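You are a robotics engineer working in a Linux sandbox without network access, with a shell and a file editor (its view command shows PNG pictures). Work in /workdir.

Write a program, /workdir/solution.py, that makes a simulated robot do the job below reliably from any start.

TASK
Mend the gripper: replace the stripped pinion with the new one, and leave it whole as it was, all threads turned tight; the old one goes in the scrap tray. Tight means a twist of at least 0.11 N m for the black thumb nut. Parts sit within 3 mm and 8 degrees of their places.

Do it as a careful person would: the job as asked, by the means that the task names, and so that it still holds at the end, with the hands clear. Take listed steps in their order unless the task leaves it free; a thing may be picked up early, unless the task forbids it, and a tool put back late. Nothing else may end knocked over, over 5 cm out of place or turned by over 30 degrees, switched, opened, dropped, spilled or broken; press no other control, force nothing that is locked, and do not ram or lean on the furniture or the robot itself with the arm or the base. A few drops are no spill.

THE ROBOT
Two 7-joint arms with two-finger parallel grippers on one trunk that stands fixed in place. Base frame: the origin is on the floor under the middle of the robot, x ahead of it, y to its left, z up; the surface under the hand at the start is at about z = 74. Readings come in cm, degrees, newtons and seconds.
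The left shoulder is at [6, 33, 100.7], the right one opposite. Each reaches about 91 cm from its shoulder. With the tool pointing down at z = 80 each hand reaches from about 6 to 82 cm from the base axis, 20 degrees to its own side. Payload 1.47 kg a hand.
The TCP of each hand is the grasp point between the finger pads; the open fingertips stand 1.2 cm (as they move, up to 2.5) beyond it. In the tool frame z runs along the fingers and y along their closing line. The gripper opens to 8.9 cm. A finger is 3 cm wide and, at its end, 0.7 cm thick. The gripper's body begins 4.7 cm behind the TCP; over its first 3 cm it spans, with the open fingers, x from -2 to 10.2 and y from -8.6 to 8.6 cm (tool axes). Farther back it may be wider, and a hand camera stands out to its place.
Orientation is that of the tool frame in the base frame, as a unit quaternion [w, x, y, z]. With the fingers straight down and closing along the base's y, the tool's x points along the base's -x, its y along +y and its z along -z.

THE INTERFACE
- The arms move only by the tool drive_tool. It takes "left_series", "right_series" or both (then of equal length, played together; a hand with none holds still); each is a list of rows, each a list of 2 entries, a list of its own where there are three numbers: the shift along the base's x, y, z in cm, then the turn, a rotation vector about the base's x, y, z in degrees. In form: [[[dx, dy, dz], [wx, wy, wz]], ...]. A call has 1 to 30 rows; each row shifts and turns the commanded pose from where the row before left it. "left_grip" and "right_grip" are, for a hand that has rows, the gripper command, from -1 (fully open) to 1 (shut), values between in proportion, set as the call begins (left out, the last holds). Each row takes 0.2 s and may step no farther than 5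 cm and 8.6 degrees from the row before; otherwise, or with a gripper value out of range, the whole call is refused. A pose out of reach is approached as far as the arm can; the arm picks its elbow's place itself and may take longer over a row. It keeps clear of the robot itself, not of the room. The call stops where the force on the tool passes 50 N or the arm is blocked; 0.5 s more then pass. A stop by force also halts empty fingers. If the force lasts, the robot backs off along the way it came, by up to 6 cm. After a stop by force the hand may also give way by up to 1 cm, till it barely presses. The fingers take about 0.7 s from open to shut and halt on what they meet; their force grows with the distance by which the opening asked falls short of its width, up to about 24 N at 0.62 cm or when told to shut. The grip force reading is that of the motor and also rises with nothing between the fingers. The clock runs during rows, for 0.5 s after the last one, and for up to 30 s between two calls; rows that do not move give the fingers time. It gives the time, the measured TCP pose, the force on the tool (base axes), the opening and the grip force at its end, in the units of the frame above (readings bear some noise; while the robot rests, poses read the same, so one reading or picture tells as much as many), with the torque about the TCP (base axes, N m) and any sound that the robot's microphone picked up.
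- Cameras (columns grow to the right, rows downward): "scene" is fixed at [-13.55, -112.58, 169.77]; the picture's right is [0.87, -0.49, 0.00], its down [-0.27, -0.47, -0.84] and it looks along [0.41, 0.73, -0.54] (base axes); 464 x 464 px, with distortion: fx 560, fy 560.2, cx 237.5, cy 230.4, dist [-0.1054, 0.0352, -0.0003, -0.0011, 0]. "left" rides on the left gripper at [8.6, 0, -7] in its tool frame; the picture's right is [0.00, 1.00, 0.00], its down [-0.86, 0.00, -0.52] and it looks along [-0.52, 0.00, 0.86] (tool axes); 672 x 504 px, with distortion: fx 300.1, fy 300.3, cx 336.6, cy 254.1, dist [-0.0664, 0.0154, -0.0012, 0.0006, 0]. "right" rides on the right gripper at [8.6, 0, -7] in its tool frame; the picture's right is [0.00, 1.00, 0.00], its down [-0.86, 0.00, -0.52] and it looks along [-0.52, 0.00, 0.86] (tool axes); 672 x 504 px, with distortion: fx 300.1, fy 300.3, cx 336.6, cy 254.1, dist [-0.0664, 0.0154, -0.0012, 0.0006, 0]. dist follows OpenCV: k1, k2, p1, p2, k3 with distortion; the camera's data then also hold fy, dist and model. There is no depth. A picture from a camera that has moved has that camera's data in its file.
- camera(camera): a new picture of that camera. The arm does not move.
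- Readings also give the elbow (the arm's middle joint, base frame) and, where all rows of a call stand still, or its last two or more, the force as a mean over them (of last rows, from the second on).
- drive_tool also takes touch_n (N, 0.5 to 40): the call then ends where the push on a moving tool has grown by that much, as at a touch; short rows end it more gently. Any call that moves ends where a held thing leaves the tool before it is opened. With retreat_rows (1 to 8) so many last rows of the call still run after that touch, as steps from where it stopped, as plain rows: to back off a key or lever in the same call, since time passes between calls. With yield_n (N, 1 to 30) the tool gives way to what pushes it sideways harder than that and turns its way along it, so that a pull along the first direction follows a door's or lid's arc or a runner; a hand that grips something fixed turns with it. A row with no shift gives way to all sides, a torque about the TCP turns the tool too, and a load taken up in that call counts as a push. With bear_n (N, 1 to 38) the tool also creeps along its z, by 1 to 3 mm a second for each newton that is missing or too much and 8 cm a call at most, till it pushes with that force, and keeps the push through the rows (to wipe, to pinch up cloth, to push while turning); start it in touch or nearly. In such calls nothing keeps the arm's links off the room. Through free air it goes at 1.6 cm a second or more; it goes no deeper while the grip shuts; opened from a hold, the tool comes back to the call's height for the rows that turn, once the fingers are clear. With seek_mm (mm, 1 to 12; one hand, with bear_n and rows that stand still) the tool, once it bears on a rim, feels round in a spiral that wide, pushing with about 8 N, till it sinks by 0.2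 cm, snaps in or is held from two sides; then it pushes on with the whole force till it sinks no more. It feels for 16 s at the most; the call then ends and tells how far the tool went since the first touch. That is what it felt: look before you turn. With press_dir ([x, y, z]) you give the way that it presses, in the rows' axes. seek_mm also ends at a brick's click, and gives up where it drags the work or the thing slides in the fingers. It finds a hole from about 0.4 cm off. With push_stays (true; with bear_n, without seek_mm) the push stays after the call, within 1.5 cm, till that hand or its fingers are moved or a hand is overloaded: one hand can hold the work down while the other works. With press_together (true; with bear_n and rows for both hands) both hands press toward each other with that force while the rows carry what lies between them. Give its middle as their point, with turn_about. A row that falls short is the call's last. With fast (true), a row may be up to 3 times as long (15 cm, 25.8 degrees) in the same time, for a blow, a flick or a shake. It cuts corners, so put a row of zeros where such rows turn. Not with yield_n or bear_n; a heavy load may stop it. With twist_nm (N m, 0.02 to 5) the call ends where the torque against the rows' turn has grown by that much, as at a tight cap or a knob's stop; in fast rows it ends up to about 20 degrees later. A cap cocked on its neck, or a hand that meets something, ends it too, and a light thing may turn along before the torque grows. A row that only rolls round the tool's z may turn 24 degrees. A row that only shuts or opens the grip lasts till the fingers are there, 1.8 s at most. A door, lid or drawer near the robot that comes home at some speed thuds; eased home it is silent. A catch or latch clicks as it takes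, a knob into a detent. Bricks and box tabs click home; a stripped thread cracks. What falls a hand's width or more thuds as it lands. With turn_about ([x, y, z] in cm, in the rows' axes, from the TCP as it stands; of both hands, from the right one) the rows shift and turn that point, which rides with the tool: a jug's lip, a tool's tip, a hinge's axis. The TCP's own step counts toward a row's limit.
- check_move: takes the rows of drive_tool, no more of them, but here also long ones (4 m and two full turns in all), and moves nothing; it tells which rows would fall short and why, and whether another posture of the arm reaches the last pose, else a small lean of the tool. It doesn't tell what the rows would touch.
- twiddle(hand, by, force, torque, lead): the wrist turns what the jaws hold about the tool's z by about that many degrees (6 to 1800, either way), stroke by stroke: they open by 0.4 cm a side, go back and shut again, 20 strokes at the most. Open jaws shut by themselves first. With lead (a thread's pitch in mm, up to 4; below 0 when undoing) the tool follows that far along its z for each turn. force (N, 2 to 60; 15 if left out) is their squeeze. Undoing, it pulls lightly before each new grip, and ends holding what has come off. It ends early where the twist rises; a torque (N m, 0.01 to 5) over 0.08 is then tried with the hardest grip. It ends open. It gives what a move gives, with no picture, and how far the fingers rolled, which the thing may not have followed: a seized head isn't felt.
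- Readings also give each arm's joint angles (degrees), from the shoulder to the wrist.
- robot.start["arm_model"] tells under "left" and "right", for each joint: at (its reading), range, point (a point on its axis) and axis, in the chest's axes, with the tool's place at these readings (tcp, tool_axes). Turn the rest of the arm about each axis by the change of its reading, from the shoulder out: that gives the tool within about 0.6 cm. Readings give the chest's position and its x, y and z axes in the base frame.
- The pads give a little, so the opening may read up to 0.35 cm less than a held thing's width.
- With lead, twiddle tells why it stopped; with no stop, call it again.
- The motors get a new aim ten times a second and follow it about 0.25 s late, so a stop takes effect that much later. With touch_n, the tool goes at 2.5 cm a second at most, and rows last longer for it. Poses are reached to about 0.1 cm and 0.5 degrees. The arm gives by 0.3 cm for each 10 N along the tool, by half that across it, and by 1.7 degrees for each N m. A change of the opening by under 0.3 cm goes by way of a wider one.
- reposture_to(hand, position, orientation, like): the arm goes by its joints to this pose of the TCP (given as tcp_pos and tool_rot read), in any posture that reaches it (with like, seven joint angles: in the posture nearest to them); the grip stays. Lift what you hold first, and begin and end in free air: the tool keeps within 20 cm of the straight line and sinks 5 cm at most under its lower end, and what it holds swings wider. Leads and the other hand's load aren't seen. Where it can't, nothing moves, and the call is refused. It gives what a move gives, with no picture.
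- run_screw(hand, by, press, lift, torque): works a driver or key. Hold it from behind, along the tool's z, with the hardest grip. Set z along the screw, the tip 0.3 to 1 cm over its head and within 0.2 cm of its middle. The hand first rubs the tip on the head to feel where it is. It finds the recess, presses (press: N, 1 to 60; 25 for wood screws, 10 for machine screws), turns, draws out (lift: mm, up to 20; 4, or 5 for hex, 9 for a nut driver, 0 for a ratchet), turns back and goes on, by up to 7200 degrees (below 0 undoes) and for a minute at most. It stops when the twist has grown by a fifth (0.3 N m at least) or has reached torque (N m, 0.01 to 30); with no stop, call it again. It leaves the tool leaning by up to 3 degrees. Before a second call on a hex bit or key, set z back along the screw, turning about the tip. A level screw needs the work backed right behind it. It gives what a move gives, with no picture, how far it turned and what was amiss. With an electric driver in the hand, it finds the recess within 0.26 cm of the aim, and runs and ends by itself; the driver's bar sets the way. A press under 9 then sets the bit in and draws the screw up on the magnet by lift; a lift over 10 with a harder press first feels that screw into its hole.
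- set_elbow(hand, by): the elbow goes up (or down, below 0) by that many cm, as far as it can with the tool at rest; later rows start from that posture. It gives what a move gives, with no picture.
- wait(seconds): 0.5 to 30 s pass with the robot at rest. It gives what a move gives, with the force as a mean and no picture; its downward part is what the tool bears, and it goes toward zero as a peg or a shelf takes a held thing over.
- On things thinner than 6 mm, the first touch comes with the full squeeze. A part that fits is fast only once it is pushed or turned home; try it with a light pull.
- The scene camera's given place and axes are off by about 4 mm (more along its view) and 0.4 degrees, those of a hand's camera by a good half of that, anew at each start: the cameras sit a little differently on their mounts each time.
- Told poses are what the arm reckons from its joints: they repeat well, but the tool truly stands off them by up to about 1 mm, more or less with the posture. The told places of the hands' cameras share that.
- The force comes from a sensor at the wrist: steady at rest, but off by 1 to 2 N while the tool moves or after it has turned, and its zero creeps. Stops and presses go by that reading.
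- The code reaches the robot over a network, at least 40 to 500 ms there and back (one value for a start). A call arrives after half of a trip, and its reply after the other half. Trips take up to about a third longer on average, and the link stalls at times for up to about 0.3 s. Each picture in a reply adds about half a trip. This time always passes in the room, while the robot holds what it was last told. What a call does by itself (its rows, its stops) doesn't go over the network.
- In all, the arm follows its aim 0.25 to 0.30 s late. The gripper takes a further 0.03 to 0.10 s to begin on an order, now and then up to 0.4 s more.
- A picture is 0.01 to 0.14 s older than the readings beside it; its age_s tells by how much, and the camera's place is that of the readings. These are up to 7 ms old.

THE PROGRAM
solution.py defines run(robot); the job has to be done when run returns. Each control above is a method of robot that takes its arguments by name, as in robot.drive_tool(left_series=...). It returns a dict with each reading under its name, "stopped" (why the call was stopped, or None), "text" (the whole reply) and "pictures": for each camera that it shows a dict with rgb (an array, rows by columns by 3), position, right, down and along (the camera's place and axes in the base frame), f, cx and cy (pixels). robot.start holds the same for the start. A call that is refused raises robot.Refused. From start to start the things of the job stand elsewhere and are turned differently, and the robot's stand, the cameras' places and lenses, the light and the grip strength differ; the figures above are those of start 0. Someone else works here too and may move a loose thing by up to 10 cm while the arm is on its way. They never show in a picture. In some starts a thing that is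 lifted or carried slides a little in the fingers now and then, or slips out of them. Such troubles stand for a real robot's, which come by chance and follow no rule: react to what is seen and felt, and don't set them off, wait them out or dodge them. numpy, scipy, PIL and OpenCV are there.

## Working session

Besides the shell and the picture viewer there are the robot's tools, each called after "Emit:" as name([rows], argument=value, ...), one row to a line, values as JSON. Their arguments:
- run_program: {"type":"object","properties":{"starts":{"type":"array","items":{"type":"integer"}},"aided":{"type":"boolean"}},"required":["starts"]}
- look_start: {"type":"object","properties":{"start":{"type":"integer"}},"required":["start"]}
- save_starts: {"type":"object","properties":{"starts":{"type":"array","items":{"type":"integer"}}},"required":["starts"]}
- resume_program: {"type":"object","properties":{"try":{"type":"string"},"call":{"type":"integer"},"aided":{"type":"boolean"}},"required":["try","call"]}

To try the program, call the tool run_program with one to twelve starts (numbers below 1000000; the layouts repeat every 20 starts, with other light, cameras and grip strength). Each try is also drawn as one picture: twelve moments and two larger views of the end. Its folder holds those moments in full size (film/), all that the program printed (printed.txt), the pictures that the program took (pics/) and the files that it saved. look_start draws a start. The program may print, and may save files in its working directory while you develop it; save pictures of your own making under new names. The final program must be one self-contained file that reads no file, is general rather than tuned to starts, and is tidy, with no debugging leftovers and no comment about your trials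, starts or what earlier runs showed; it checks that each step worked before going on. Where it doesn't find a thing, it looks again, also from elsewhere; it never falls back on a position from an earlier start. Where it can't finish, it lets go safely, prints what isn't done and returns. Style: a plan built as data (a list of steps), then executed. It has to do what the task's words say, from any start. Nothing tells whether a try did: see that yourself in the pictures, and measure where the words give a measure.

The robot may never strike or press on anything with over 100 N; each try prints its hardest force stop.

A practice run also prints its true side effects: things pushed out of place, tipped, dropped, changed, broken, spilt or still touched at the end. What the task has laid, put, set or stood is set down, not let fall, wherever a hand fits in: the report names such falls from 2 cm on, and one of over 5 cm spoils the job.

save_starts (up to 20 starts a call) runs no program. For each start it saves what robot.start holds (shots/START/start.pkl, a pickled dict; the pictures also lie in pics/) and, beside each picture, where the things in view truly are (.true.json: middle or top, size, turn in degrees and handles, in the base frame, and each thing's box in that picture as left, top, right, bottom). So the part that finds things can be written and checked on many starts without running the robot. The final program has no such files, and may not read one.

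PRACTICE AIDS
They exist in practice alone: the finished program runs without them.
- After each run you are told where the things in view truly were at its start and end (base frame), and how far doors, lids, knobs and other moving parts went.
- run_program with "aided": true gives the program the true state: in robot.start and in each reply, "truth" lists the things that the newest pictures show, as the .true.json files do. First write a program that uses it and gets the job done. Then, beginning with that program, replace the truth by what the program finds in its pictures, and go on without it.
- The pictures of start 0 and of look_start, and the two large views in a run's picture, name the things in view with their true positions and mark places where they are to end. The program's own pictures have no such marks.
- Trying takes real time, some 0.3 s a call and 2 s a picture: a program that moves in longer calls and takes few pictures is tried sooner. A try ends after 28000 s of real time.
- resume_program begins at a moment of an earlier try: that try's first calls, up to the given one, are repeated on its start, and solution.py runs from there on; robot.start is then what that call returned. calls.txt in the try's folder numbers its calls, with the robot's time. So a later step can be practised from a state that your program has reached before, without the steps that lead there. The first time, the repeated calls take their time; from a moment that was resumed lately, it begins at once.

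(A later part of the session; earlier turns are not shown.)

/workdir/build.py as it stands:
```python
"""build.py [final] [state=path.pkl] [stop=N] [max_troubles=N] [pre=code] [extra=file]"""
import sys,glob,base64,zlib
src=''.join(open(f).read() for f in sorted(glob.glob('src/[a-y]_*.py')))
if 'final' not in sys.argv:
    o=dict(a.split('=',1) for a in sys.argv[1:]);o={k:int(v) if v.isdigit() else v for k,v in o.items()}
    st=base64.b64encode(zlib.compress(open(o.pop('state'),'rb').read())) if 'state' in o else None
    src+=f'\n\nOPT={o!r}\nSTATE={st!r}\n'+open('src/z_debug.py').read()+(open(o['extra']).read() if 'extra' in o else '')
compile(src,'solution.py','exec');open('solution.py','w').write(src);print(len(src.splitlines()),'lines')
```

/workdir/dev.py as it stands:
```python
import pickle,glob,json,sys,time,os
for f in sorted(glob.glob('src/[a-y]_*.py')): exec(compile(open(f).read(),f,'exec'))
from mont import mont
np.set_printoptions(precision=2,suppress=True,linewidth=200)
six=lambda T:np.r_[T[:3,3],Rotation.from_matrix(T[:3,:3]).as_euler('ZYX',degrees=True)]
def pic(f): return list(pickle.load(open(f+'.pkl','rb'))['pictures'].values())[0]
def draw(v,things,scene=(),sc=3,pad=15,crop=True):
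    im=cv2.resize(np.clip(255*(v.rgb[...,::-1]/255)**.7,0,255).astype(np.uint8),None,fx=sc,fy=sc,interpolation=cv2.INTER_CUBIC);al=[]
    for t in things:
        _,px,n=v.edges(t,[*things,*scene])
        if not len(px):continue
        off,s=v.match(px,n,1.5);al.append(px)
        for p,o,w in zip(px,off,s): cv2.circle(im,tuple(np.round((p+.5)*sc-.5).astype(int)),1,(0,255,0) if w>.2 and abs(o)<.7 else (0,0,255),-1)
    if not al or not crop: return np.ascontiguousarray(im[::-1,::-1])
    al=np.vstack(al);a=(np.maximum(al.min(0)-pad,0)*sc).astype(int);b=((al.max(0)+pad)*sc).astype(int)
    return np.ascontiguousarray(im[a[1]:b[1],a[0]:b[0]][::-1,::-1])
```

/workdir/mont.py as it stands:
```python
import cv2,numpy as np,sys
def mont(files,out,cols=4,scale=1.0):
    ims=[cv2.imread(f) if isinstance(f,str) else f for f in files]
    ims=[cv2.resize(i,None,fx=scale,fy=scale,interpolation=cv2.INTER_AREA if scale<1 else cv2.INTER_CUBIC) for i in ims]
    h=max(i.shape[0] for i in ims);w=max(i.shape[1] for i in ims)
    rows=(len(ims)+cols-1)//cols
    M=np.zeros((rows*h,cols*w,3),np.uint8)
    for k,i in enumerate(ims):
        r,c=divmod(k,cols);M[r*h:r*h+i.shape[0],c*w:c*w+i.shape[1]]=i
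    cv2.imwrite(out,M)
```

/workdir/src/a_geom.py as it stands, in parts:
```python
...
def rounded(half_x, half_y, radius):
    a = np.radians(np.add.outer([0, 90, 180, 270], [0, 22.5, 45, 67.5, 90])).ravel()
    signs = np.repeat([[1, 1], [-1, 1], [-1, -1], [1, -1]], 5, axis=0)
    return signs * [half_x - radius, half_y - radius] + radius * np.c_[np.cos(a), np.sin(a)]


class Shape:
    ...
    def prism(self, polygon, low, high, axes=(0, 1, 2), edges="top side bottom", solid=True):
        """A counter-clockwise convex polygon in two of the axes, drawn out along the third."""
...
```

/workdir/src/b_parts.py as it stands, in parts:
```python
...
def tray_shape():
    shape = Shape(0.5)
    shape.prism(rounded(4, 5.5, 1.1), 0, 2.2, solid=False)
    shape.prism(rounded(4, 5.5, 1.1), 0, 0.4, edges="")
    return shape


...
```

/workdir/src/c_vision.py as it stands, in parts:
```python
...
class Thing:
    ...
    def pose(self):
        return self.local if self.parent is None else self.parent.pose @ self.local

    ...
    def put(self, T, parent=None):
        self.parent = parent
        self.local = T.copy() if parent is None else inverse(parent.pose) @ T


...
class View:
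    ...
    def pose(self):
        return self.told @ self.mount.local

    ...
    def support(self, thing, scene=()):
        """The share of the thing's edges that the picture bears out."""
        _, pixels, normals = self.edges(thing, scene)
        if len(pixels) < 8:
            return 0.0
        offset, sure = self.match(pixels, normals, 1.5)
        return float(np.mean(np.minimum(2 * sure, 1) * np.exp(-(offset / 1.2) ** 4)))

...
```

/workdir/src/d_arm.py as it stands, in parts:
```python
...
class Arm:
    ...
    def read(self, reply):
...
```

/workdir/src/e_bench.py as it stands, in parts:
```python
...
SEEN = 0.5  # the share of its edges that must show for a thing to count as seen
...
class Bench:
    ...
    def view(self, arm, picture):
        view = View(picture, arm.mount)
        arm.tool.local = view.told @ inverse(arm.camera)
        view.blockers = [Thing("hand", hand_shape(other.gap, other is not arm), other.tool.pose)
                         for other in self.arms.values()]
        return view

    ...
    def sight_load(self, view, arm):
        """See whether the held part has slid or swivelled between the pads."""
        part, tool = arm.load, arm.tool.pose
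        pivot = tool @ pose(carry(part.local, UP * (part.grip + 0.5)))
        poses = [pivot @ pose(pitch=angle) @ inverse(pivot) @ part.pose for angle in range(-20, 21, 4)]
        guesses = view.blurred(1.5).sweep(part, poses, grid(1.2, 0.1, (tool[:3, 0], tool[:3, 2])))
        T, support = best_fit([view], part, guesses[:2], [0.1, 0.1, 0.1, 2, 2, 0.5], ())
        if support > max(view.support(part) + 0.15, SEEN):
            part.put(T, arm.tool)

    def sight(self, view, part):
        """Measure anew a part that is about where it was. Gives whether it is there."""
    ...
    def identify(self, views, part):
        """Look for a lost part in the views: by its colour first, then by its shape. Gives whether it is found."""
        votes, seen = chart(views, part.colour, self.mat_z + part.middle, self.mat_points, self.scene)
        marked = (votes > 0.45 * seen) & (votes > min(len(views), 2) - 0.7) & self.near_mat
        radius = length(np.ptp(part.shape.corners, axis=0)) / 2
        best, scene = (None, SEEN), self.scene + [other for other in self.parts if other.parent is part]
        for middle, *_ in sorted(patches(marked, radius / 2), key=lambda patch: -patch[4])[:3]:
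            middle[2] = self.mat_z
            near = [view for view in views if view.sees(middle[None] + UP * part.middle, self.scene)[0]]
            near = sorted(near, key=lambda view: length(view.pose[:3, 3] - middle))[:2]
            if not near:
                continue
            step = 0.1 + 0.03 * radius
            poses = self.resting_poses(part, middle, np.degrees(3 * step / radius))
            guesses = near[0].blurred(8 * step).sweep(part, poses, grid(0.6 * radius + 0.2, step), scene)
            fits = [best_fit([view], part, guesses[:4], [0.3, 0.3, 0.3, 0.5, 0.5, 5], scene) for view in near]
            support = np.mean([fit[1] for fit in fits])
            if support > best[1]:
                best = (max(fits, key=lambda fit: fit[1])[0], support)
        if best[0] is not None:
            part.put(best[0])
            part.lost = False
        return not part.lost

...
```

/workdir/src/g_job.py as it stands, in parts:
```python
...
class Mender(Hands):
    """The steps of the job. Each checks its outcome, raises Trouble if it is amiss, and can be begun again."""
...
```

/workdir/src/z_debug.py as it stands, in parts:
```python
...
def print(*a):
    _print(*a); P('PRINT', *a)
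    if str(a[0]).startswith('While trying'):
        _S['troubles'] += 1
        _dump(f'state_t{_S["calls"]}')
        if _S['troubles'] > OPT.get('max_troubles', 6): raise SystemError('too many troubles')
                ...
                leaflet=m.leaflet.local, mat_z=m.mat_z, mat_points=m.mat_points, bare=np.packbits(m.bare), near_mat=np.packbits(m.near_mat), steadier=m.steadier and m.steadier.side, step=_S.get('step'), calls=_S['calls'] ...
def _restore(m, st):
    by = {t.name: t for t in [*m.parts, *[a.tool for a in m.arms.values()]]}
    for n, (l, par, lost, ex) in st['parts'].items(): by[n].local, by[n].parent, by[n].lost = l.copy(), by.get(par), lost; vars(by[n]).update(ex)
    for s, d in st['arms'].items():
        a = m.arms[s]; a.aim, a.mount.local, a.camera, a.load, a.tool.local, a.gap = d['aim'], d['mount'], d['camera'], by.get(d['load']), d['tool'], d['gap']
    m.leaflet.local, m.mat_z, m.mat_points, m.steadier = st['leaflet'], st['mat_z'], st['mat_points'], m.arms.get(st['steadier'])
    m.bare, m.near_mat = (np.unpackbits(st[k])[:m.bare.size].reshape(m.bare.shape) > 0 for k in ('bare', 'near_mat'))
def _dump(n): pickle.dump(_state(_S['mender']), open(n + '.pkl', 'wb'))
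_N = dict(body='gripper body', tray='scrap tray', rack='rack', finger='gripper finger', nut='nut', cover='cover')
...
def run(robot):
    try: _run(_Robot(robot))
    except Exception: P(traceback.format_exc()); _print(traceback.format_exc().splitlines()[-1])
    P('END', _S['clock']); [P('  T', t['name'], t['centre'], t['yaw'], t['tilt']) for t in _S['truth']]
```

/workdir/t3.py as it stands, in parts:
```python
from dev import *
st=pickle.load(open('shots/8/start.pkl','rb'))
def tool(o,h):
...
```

```bash
cd /workdir && for s in 0 3 4 6 7 10 14; do echo "-- $s"; grep -E "^    |PRINT|stopped" runs/012_start$s/log.txt | grep -v "TOUCH" | sed 's/true yaw/ty/; s/  */ /g' | cut -c1-150 | grep -v "gripper body" ; done
```

```text
-- 0
 identify scrap tray True [ 46.68 -15.04 74.16 0.17 0.2 0.27] err [ 0.18 -0.54 -0.64] ty -90.0 tilt 0 sup [0.88, 0.7] 2.5s
 identify new pinion True [55.6 26.33 74.82 -0.64 0.01 0. ] err [-0.1 -0.07 0.02] ty 147.0 tilt 0 sup [0.79, 0.8] 2.3s
 identify scrap tray True [ 46.74 -14.85 74.08 0.12 0.26 0.4 ] err [ 0.24 -0.36 -0.72] ty -90.0 tilt 0 sup [0.86, 0.69] 2.4s
 identify new pinion True [55.74 26.42 74.86 -0.33 0.06 -0. ] err [0.04 0.02 0.06] ty 147.0 tilt 0 sup [0.85, 0.88] 2.3s
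 sight left finger True [-0.04 0.05 0.02 -0.02 -3.49 0.14] err [0.02 0.05 0.08] ty 90.0 tilt 3 sup [0.86] 0.1s
 hold left finger [ 0.07 -0.01 -4.74 89.15 -0.2 -0.26] err [0.05 0.08 0.03] ty 90.0 tilt 0 sup [0.62] 0.1s
 sight_load left finger [ 0.07 -0.01 -4.74 89.15 -0.2 -0.26] now 0.66 err [0.07 0.05 0.02] ty 0.0 tilt 0 sup [0.7] 0.2s
 sight left finger True [ 37.65 16.08 74.85 -90.05 -0.01 0.12] err [0.04 0. 0.05] ty 0.0 tilt 0 sup [0.88] 0.2s
 sight right finger True [-0.06 0.05 0.01 -0.27 -3.25 0.01] err [ 0.04 -0.06 0.06] ty -90.0 tilt 3 sup [0.89] 0.1s
 hold right finger [ 0.04 -0.06 -4.61 90.57 0.01 0.44] err [0.03 0.03 0.02] ty -90.0 tilt 0 sup [0.75] 0.1s
 sight_load right finger [ 0.19 -0.08 -4.79 90.6 0.52 1.64] now 0.78 err [-0. 0.2 -0.07] ty -90.0 tilt 1 sup [0.78] 0.1s
 sight right finger True [ 37.43 -0.25 74.81 -179.57 -0.04 0.03] err [-0.05 -0.06 0.02] ty -90.0 tilt 0 sup [0.89] 0.1s
 try: _run(_Robot(robot))
 ~~~~^^^^^^^^^^^^^^^
 if not attempt(mender, *step):
 ~~~~~~~^^^^^^^^^^^^^^^
 if _S['step'] >= OPT.get('stop', 99): raise SystemError('planned stop')
 ^^^^^^^^^^^^^^^^^^^^^^^^^^^^^^^^^
-- 3
 identify scrap tray True [ 46.52 -19.57 74.6 0.11 -0.03 0.57] err [ 0.02 -0.08 -0.2 ] ty -90.0 tilt 0 sup [0.58, 0.76] 2.8s
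 identify new pinion True [49.36 15.05 74.78 -0.87 0.08 -0.02] err [-0.04 0.05 -0.03] ty 60.0 tilt 0 sup [0.85, 0.92] 2.5s
 identify scrap tray True [ 46.61 -20.01 74.12 -0.17 0.28 0.25] err [ 0.12 -0.52 -0.68] ty -90.0 tilt 0 sup [0.82, 0.63] 2.7s
 identify new pinion True [49.37 14.92 74.78 -0.6 0.05 0.13] err [-0.03 -0.08 -0.03] ty 60.0 tilt 0 sup [0.8, 0.87] 2.7s
 sight left finger True [-0.04 0.04 0.01 0.08 -3.57 0.24] err [ 0.02 -0.06 0.04] ty 90.0 tilt 3 sup [0.78] 0.0s
 hold left finger [-0.03 -0.05 -4.65 91.21 0.13 0.33] err [ 0.04 -0.16 -0.01] ty 90.0 tilt 0 sup [0.67] 0.1s
 sight_load left finger [-0.03 -0.05 -4.65 91.21 0.13 0.33] now 0.71 err [-0.02 -0.17 0.01] ty 90.0 tilt 0 sup [0.75] 0.2s
 sight left finger True [36.7 10.66 74.8 0.62 -0.1 0.24] err [-0.02 -0.14 0.01] ty 90.0 tilt 0 sup [0.87] 0.1s
 sight right finger True [-0.05 -0.02 0.02 -0.06 -3.03 0.03] err [-0.08 0.01 0.03] ty -90.0 tilt 3 sup [0.89] 0.1s
 hold right finger [-0.03 0.08 -4.57 91.25 -0.3 0.16] err [-0.09 0.09 -0.01] ty -90.0 tilt 0 sup [0.79] 0.1s
 sight_load right finger [-0.03 0.08 -4.57 91.25 -0.3 0.16] now 0.84 err [-0.08 0.08 0.02] ty -90.0 tilt 0 sup [0.84] 0.1s
 sight right finger True [ 36.66 -4.55 74.79 -179.62 0.05 0.12] err [-0.12 0.05 -0. ] ty -90.0 tilt 0 sup [0.9] 0.1s
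 try: _run(_Robot(robot))
 ~~~~^^^^^^^^^^^^^^^
 if not attempt(mender, *step):
 ~~~~~~~^^^^^^^^^^^^^^^
 if _S['step'] >= OPT.get('stop', 99): raise SystemError('planned stop')
 ^^^^^^^^^^^^^^^^^^^^^^^^^^^^^^^^^
-- 4
 identify scrap tray True [54.61 7.06 74.78 14.54 0.03 -0. ] err [ 0.01 0.16 -0.02] ty 105.0 tilt 0 sup [0.89, 0.65] 2.4s
 identify new pinion True [51.32 23.17 74.83 -0.34 0.04 0. ] err [-0.08 0.17 0.02] ty 118.0 tilt 0 sup [0.83, 0.88] 2.2s
 identify scrap tray True [54.69 6.8 74.68 12.8 0.05 0.01] err [ 0.09 -0.1 -0.12] ty 105.0 tilt 0 sup [0.77, 0.72] 3.0s
 identify new pinion True [51.43 22.96 74.69 -0.56 0.09 -0.04] err [ 0.03 -0.03 -0.12] ty 118.0 tilt 0 sup [0.9, 0.89] 2.6s
 sight left finger True [-0.05 0.04 -0. -0.11 -3.5 0.12] err [-0. -0.07 0.06] ty 90.0 tilt 3 sup [0.88] 0.1s
 hold left finger [-0.03 -0.04 -4.69 91.17 -0.31 0.18] err [-0.05 -0.11 0.05] ty 90.0 tilt 0 sup [0.83] 0.1s
 sight_load left finger [-0.03 -0.04 -4.69 91.17 -0.31 0.18] now 0.83 err [-0.15 -0.04 0.05] ty 0.0 tilt 1 sup [0.84] 0.1s
 sight left finger True [ 32.07 16.09 74.85 -90.05 0.07 0.11] err [-0.04 -0.09 0.05] ty 0.0 tilt 0 sup [0.9] 0.1s
 sight right finger True [-0.06 0.06 0.03 -0.34 -3.11 -0.09] err [-0.07 0.07 0.07] ty -90.0 tilt 3 sup [0.88] 0.0s
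 hold right finger [-0.16 0.1 -4.74 90.22 -0.2 0.27] err [-0.05 0.12 0.05] ty -90.0 tilt 1 sup [0.68] 0.1s
 sight_load right finger [-0.16 0.1 -4.74 90.22 -0.2 0.27] now 0.77 err [-0.02 0.17 0.09] ty -90.0 tilt 0 sup [0.81] 0.2s
 sight right finger True [ 32.2 0.12 74.82 -179.68 0.06 0.07] err [-0.08 0.12 0.02] ty -90.0 tilt 0 sup [0.89] 0.1s
 try: _run(_Robot(robot))
 ~~~~^^^^^^^^^^^^^^^
 if not attempt(mender, *step):
 ~~~~~~~^^^^^^^^^^^^^^^
 if _S['step'] >= OPT.get('stop', 99): raise SystemError('planned stop')
 ^^^^^^^^^^^^^^^^^^^^^^^^^^^^^^^^^
-- 6
 identify scrap tray True [ 50.74 -4.34 74.71 -88.12 0.04 0.03] err [ 0.04 -0.04 -0.09] ty -178.0 tilt 0 sup [0.78, 0.77] 2.7s
 identify new pinion True [55.76 6.07 74.69 -0.33 0.04 -0.02] err [ 0.06 -0.03 -0.11] ty 82.0 tilt 0 sup [0.79, 0.92] 2.3s
 identify scrap tray True [ 50.77 -4.5 74.35 -88.02 0.56 -0.28] err [ 0.08 -0.21 -0.45] ty -178.0 tilt 0 sup [0.62, 0.89] 2.5s
 identify new pinion True [55.8 6.12 74.8 -0.77 -0.02 -0.03] err [ 0.1 0.02 -0.01] ty 82.0 tilt 0 sup [0.81, 0.89] 2.2s
 sight left finger True [-0.07 0.08 0.04 -0.39 -3.32 0.26] err [0.04 0.04 0.05] ty 90.0 tilt 3 sup [0.91] 0.0s
 hold left finger [-0.01 0.02 -4.72 90.44 -0.34 -0.18] err [ 0.06 0.18 -0.03] ty 90.0 tilt 0 sup [0.58] 0.1s
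 sight_load left finger [ 0.18 0.01 -4.66 90.38 0.04 0.29] now 0.78 err [ 0.03 -0.08 -0.02] ty 1.0 tilt 0 sup [0.78] 0.2s
 sight left finger True [ 37.74 16.17 74.79 -89.91 0.03 0.11] err [ 0.03 -0.01 -0.01] ty 0.0 tilt 0 sup [0.89] 0.1s
 sight right finger True [-0.05 0.06 0.05 -0.44 -3.05 -0.09] err [ 0.01 -0.06 0.07] ty -90.0 tilt 3 sup [0.91] 0.1s
 hold right finger [ 0.01 -0.02 -4.79 90.47 -0.22 0.33] err [-0.01 -0.03 0.01] ty -90.0 tilt 1 sup [0.82] 0.1s
 sight_load right finger [ 0.01 -0.02 -4.79 90.47 -0.22 0.33] now 0.84 err [-0.05 -0.02 -0. ] ty -90.0 tilt 0 sup [0.82] 0.2s
 sight right finger True [ 37.45 -0.02 74.78 -179.49 0.06 0.02] err [-0.03 -0.02 -0.02] ty -90.0 tilt 0 sup [0.9] 0.1s
 try: _run(_Robot(robot))
 ~~~~^^^^^^^^^^^^^^^
 if not attempt(mender, *step):
 ~~~~~~~^^^^^^^^^^^^^^^
 if _S['step'] >= OPT.get('stop', 99): raise SystemError('planned stop')
 ^^^^^^^^^^^^^^^^^^^^^^^^^^^^^^^^^
-- 7
 identify scrap tray True [68.8 -4.22 74.67 -2.47 0.03 0.02] err [ 0.2 -0.02 -0.13] ty 89.0 tilt 0 sup [0.75, 0.67] 2.3s
 identify new pinion True [50.59 8.15 74.73 -0.64 -0.06 0.07] err [ 0.09 0.05 -0.08] ty -146.0 tilt 0 sup [0.81, 0.76] 2.4s
 identify scrap tray True [68.66 -4.12 74.63 -0.45 -0.02 0.03] err [ 0.06 0.08 -0.17] ty 89.0 tilt 0 sup [0.67, 0.77] 2.7s
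 identify new pinion True [50.54 8.17 74.82 -0.01 0.06 0.14] err [0.04 0.07 0.02] ty -146.0 tilt 0 sup [0.8, 0.75] 2.9s
 sight left finger True [-0.06 0.05 0.02 -0.27 -3.24 0.21] err [0.02 0.12 0.02] ty 90.0 tilt 3 sup [0.87] 0.1s
 hold left finger [ 0.13 0.02 -4.79 88.49 -0.03 -0.3 ] err [ 0.04 0.07 -0.06] ty 90.0 tilt 0 sup [0.54] 0.1s
 sight_load left finger [ 0.15 0.03 -4.65 88.62 0.16 -3.64] now 0.76 err [0.13 0. 0.07] ty 0.0 tilt 1 sup [0.76] 0.1s
 sight left finger True [ 42.96 10.73 74.8 -89.83 0.04 0.1 ] err [-0.04 0.05 0. ] ty 0.0 tilt 0 sup [0.89] 0.1s
 sight right finger True [-0.06 -0.04 0.1 -0.29 -3.07 0.03] err [ 0. -0.04 0.14] ty -90.0 tilt 3 sup [0.91] 0.0s
 hold right finger [ 0.09 -0.06 -4.71 89.83 0.21 -0.2 ] err [ 0.02 -0.02 0.12] ty -90.0 tilt 1 sup [0.79] 0.1s
 sight_load right finger [ 0.24 -0.05 -4.97 89.92 0.19 3.86] now 0.83 err [-0. 0.37 -0.17] ty -90.0 tilt 0 sup [0.83] 0.2s
 sight right finger True [ 47.42 -4.7 74.79 -179.39 -0. 0.12] err [ 0.05 0. -0. ] ty -90.0 tilt 0 sup [0.86] 0.1s
 try: _run(_Robot(robot))
 ~~~~^^^^^^^^^^^^^^^
 if not attempt(mender, *step):
 ~~~~~~~^^^^^^^^^^^^^^^
 if _S['step'] >= OPT.get('stop', 99): raise SystemError('planned stop')
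 ^^^^^^^^^^^^^^^^^^^^^^^^^^^^^^^^^
-- 10
 identify scrap tray True [ 51.7 -24.91 74.29 0.26 0.13 0.03] err [ 0.2 -0.41 -0.51] ty -90.0 tilt 0 sup [0.72, 0.85] 2.6s
 identify new pinion True [ 46.04 -6.19 76.42 -91.33 64.98 179.93] err [ 0.06 0.4 -0.09] ty 75.0 tilt 0 sup [0.5, 0.67] 2.6s
 identify scrap tray True [ 51.56 -24.87 74.11 0.08 0.32 0.23] err [ 0.07 -0.38 -0.69] ty -90.0 tilt 0 sup [0.83, 0.61] 2.8s
 identify new pinion True [45.88 -5.46 74.77 -0.44 -0.02 0.02] err [-0.12 0.04 -0.04] ty 75.0 tilt 0 sup [0.5, 0.6] 2.5s
 sight left finger True [-0.04 0.04 0.01 0.21 -3.34 0.19] err [-0.03 0.02 0.01] ty 90.0 tilt 3 sup [0.75] 0.0s
 hold left finger [ 0.04 0. -4.74 90.42 -0.05 0.02] err [-0.07 0.08 -0.02] ty 90.0 tilt 1 sup [0.49] 0.1s
 sight_load left finger [ 0.04 0. -4.74 90.42 -0.05 0.02] now 0.54 err [-0.14 0.05 0.05] ty 90.0 tilt 0 sup [0.58] 0.2s
 sight left finger True [41.99 6.14 74.76 0.67 0.01 0.1 ] err [-0.14 0.05 -0.04] ty 90.0 tilt 0 sup [0.86] 0.1s
 sight right finger True [-0.04 -0.2 0.03 -0.42 -3.34 0.02] err [-0.01 0.01 0.05] ty -90.0 tilt 3 sup [0.9] 0.1s
 hold right finger [ 0.04 0.03 -4.78 90.15 -0.15 0.63] err [0.06 0.09 0.02] ty -90.0 tilt 1 sup [0.65] 0.1s
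 sight_load right finger [ 0.04 0.03 -4.78 90.15 -0.15 0.63] now 0.7 err [0.04 0.07 0. ] ty -90.0 tilt 0 sup [0.82] 0.2s
 sight right finger True [ 40.3 -10.85 74.77 -179.52 -0.05 0.12] err [ 0.02 0.05 -0.02] ty -90.0 tilt 0 sup [0.9] 0.1s
 try: _run(_Robot(robot))
 ~~~~^^^^^^^^^^^^^^^
 if not attempt(mender, *step):
 ~~~~~~~^^^^^^^^^^^^^^^
 if _S['step'] >= OPT.get('stop', 99): raise SystemError('planned stop')
 ^^^^^^^^^^^^^^^^^^^^^^^^^^^^^^^^^
-- 14
 identify scrap tray True [41.55 -9.87 74.18 -0.07 0.25 0.3 ] err [ 0.06 -0.37 -0.62] ty -90.0 tilt 0 sup [0.84, 0.73] 2.5s
 identify new pinion True [46.91 34.13 74.83 -0.68 0. 0.02] err [-0.19 0.03 0.03] ty 76.0 tilt 0 sup [0.75, 0.83] 2.4s
 identify scrap tray True [41.57 -9.65 74.64 0.22 0.14 0.24] err [ 0.08 -0.16 -0.16] ty -90.0 tilt 0 sup [0.92, 0.74] 2.7s
 identify new pinion True [46.95 34.02 74.79 -0.78 -0. 0.03] err [-0.15 -0.08 -0.02] ty 76.0 tilt 0 sup [0.82, 0.85] 2.4s
 sight left finger True [-0.06 0.07 0.03 -0.26 -3.32 0.29] err [-0.03 -0.09 0.06] ty 90.0 tilt 3 sup [0.9] 0.1s
 hold left finger [-0.01 -0.07 -4.65 91.3 0.21 0.13] err [-0.06 -0.17 0.03] ty 90.0 tilt 0 sup [0.74] 0.1s
 sight_load left finger [-0.01 -0.07 -4.65 91.3 0.21 0.13] now 0.72 err [-0.12 -0.03 0.01] ty 0.0 tilt 0 sup [0.82] 0.2s
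 sight left finger True [ 32.27 20.52 74.81 -89.74 -0.03 0.1 ] err [-0.03 -0.06 0.02] ty 0.0 tilt 0 sup [0.86] 0.1s
 sight right finger True [-0.06 0.03 0.04 -0.17 -3.27 0.02] err [-0.04 0.03 0.09] ty -90.0 tilt 3 sup [0.86] 0.1s
 hold right finger [ 0.01 0.04 -4.65 90.83 -0.26 0.13] err [-0.08 0.12 0.05] ty -90.0 tilt 0 sup [0.7] 0.1s
 sight_load right finger [ 0.01 0.04 -4.65 90.83 -0.26 0.13] now 0.74 err [-0.09 0.16 0.02] ty -90.0 tilt 0 sup [0.75] 0.1s
 sight right finger True [ 32.12 5.28 74.81 -179.19 -0.03 0.2 ] err [-0.06 0.08 0.01] ty -90.0 tilt 0 sup [0.87] 0.1s
 try: _run(_Robot(robot))
 ~~~~^^^^^^^^^^^^^^^
 if not attempt(mender, *step):
 ~~~~~~~^^^^^^^^^^^^^^^
 if _S['step'] >= OPT.get('stop', 99): raise SystemError('planned stop')
 ^^^^^^^^^^^^^^^^^^^^^^^^^^^^^^^^^
```

```bash
cd /workdir && cat >> dev.py <<'E'
class _R: pass
_dbg=open('src/z_debug.py').read()
exec(_dbg[_dbg.index('def _restore'):_dbg.index('def _dump')])
_st0=pickle.load(open('shots/8/start.pkl','rb'))
def load(f):
    """a saved v*.pkl -> mender, arm, view, truth list"""
    d=pickle.load(open(f,'rb'));r=_R();r.start=_st0;m=Mender(r);_restore(m,d['state']);p=d['pic']
    p['rgb']=cv2.imdecode(np.frombuffer(p['jpg'],np.uint8),1)[...,::-1]
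    arm=m.arms[1 if d['hand']=='left' else -1];m.step=d['state']['step']
    return m,arm,m.view(arm,p),[t for t in d['truth'] or [] if 'centre' in t]
def rawv(v): return np.ascontiguousarray(np.clip(255*(v.rgb[::-1,::-1,::-1]/255)**.8,0,255).astype(np.uint8))
E
grep -B1 sight_load runs/012_start{0,7,11}/log.txt | grep camera; python - <<'E'
from dev import *
ims=[]
for f in ('0/v0078','7/v0052','7/v0078','11/v0088'):
    m,a,v,T=load(f'runs/012_start{f}.pkl')
    ims.append(draw(v,[a.load],sc=2,pad=30))
m,a,v,T=load('runs/012_start0/v0012.pkl')
mont(ims,'v/a.png',4,1)
E
```

```text
runs/012_start0/log.txt-#52 camera left
runs/012_start0/log.txt-#78 camera right
runs/012_start7/log.txt-#52 camera left
runs/012_start7/log.txt-#78 camera right
runs/012_start11/log.txt-#62 camera left
runs/012_start11/log.txt-#88 camera right
```

View /workdir/v/a.png

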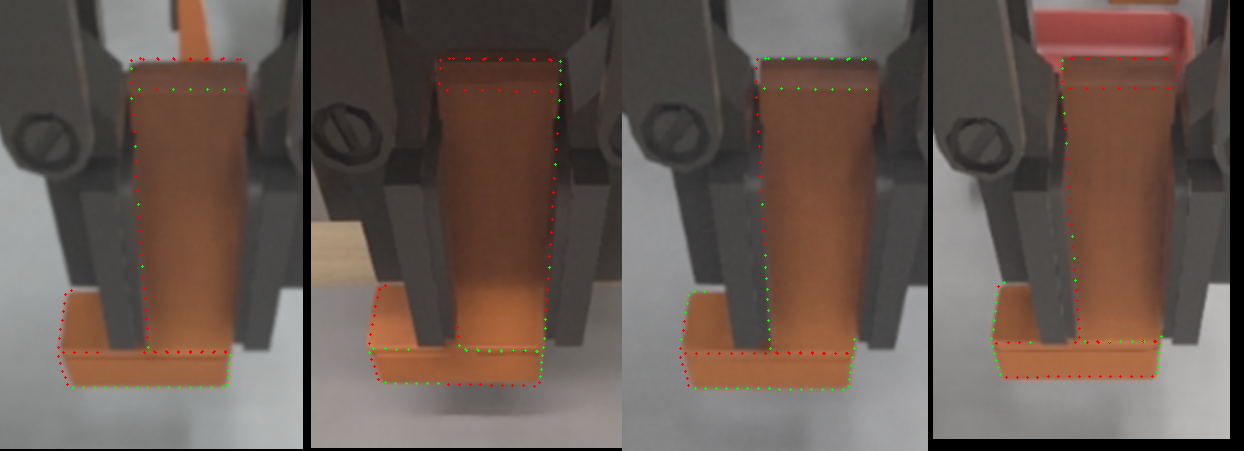

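```bash
cd /workdir && python - <<'E'
from dev import *
ims=[]
for f in ('0/v0012','14/v0012','4/v0008','11/v0004','6/v0010','10/v0012'):
    m,a,v,T=load(f'runs/012_start{f}.pkl')
    a.mount.local=pickle.load(open(f'runs/012_start{f.split("/")[0]}/state_4.pkl','rb'))['arms'][a.side]['mount']
    t=[t for t in T if 'tray' in t['name']][0]
    m.tray.put(pose([*t['centre'][:2],74.8],t['yaw']+90))
    ims.append(draw(v,[m.tray],sc=3,pad=10))
mont(ims,'v/a.png',3,.9)
E
```

```text
Traceback (most recent call last):
  File "<stdin>", line 4, in <module>
  File "/workdir/dev.py", line 23, in load
    d=pickle.load(open(f,'rb'));r=_R();r.start=_st0;m=Mender(r);_restore(m,d['state']);p=d['pic']
                  ~~~~^^^^^^^^
FileNotFoundError: [Errno 2] No such file or directory: 'runs/012_start14/v0012.pkl'
```

View /workdir/v/a.png

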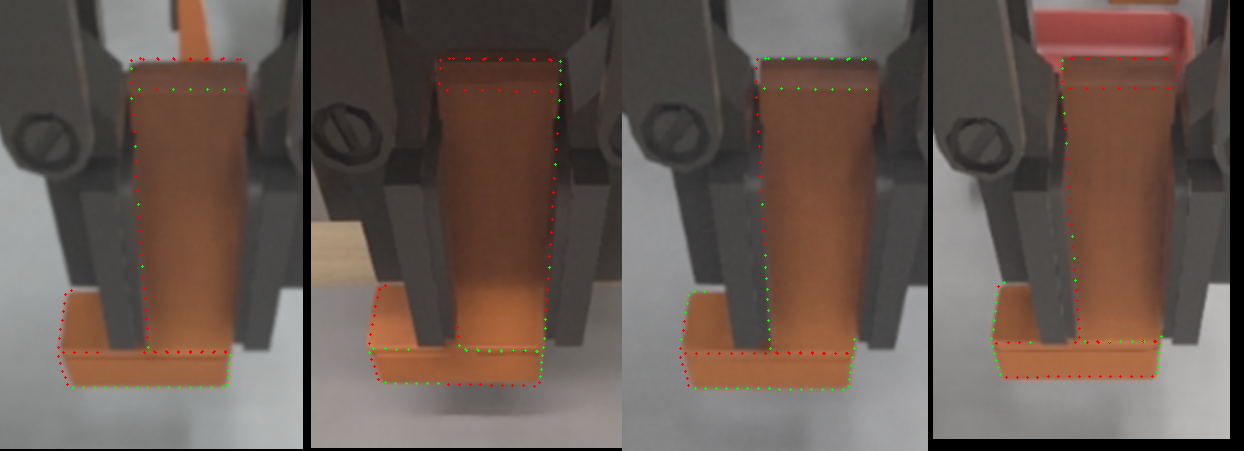

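```bash
cd /workdir && python - <<'E'
from dev import *
ims=[]
for s,k in ((0,4),(14,4),(4,2),(11,0),(6,3),(10,4)):
    m,a,v,T=load(sorted(glob.glob(f'runs/012_start{s}/v*.pkl'))[k])
    a.mount.local=pickle.load(open(f'runs/012_start{s}/state_4.pkl','rb'))['arms'][a.side]['mount']
    t=[t for t in T if 'tray' in t['name']][0]
    m.tray.put(pose([*t['centre'][:2],74.8],t['yaw']+90))
    ims.append(draw(v,[m.tray],sc=3,pad=10))
mont(ims,'v/b.png',3,.8)
E
```

```text
(no output)
```

View /workdir/v/b.png

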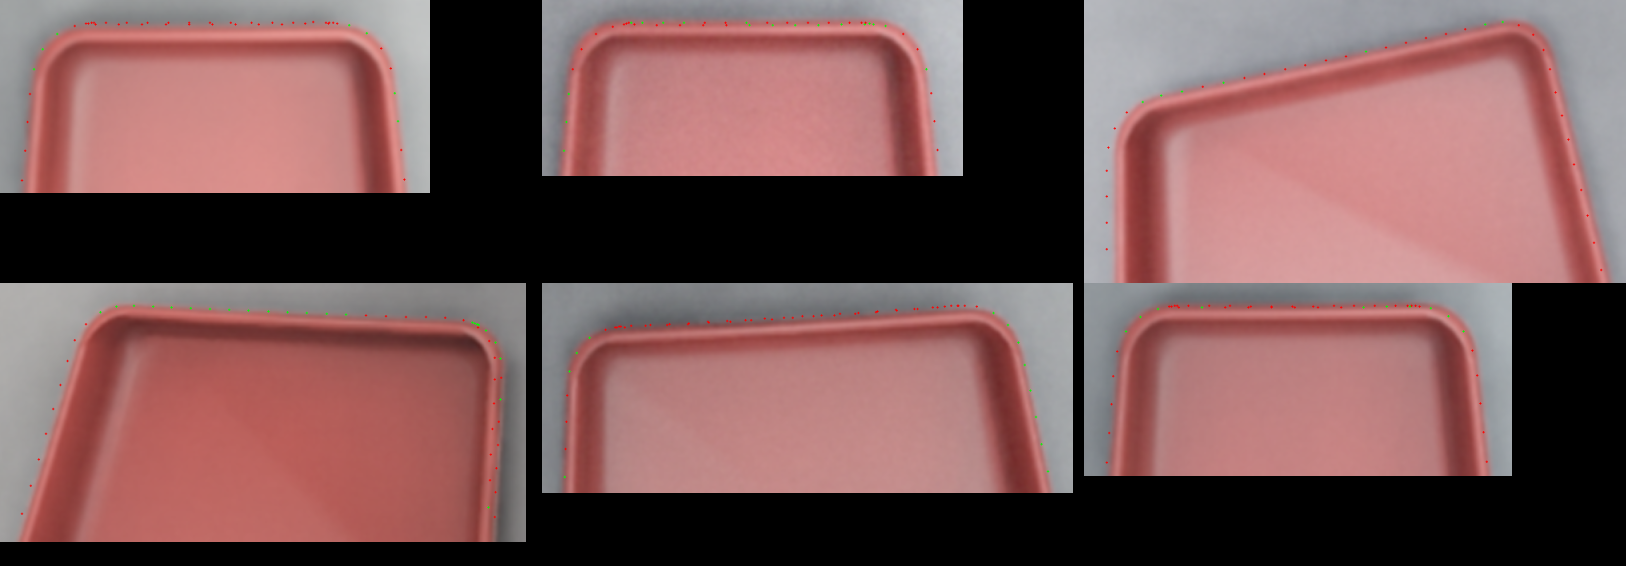

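```bash
cd /workdir && python - <<'E'
p='src/b_parts.py';s=open(p).read()
s=s.replace('shape.prism(rounded(4, 5.5, 1.1), 0, 2.2, solid=False)','shape.prism(rounded(3.96, 5.46, 1.1), 0, 2.05, edges="top", solid=False)')
open(p,'w').write(s)
p='src/e_bench.py';s=open(p).read()
s=s.replace("if support > max(view.support(part) + 0.15, SEEN):","if support > max(view.support(part) + 0.35, SEEN):")
s=s.replace("guesses[:4], [0.3, 0.3, 0.3, 0.5, 0.5, 5], scene)","guesses[:4], [0.3, 0.3, 0.05, 0.5, 0.5, 5], scene)")
open(p,'w').write(s)
E
python - <<'E'
from dev import *
for s,k in ((0,4),(14,4),(4,2),(11,0),(6,3),(10,4)):
    m,a,v,T=load(sorted(glob.glob(f'runs/012_start{s}/v*.pkl'))[k])
    a.mount.local=pickle.load(open(f'runs/012_start{s}/state_4.pkl','rb'))['arms'][a.side]['mount']
    t=[t for t in T if 'tray' in t['name']][0]
    m.tray.put(pose([*t['centre'][:2],74.8],t['yaw']+90));m.sight(v,m.tray);print(m.tray.at-t['centre'],v.support(m.tray))
E
sed -i 's/except Exception: P(traceback.format_exc());/except Exception as e: P(str(e) if isinstance(e, SystemError) else traceback.format_exc());/' src/z_debug.py
python build.py max_troubles=1
```

```text
[-0.18 -0.04 -1.1 ] 0.7062657948674507
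[-0.05 -0.16 -1.1 ] 0.7787292903677584
[ 0.01 -0.04 -1.1 ] 0.808064970495595
[ 0.02  0.08 -1.12] 0.8619335336640025
[-0.16 -0.11 -1.1 ] 0.8474958540768917
[-0.13  0.01 -1.1 ] 0.7687763478200803
1503 lines
```

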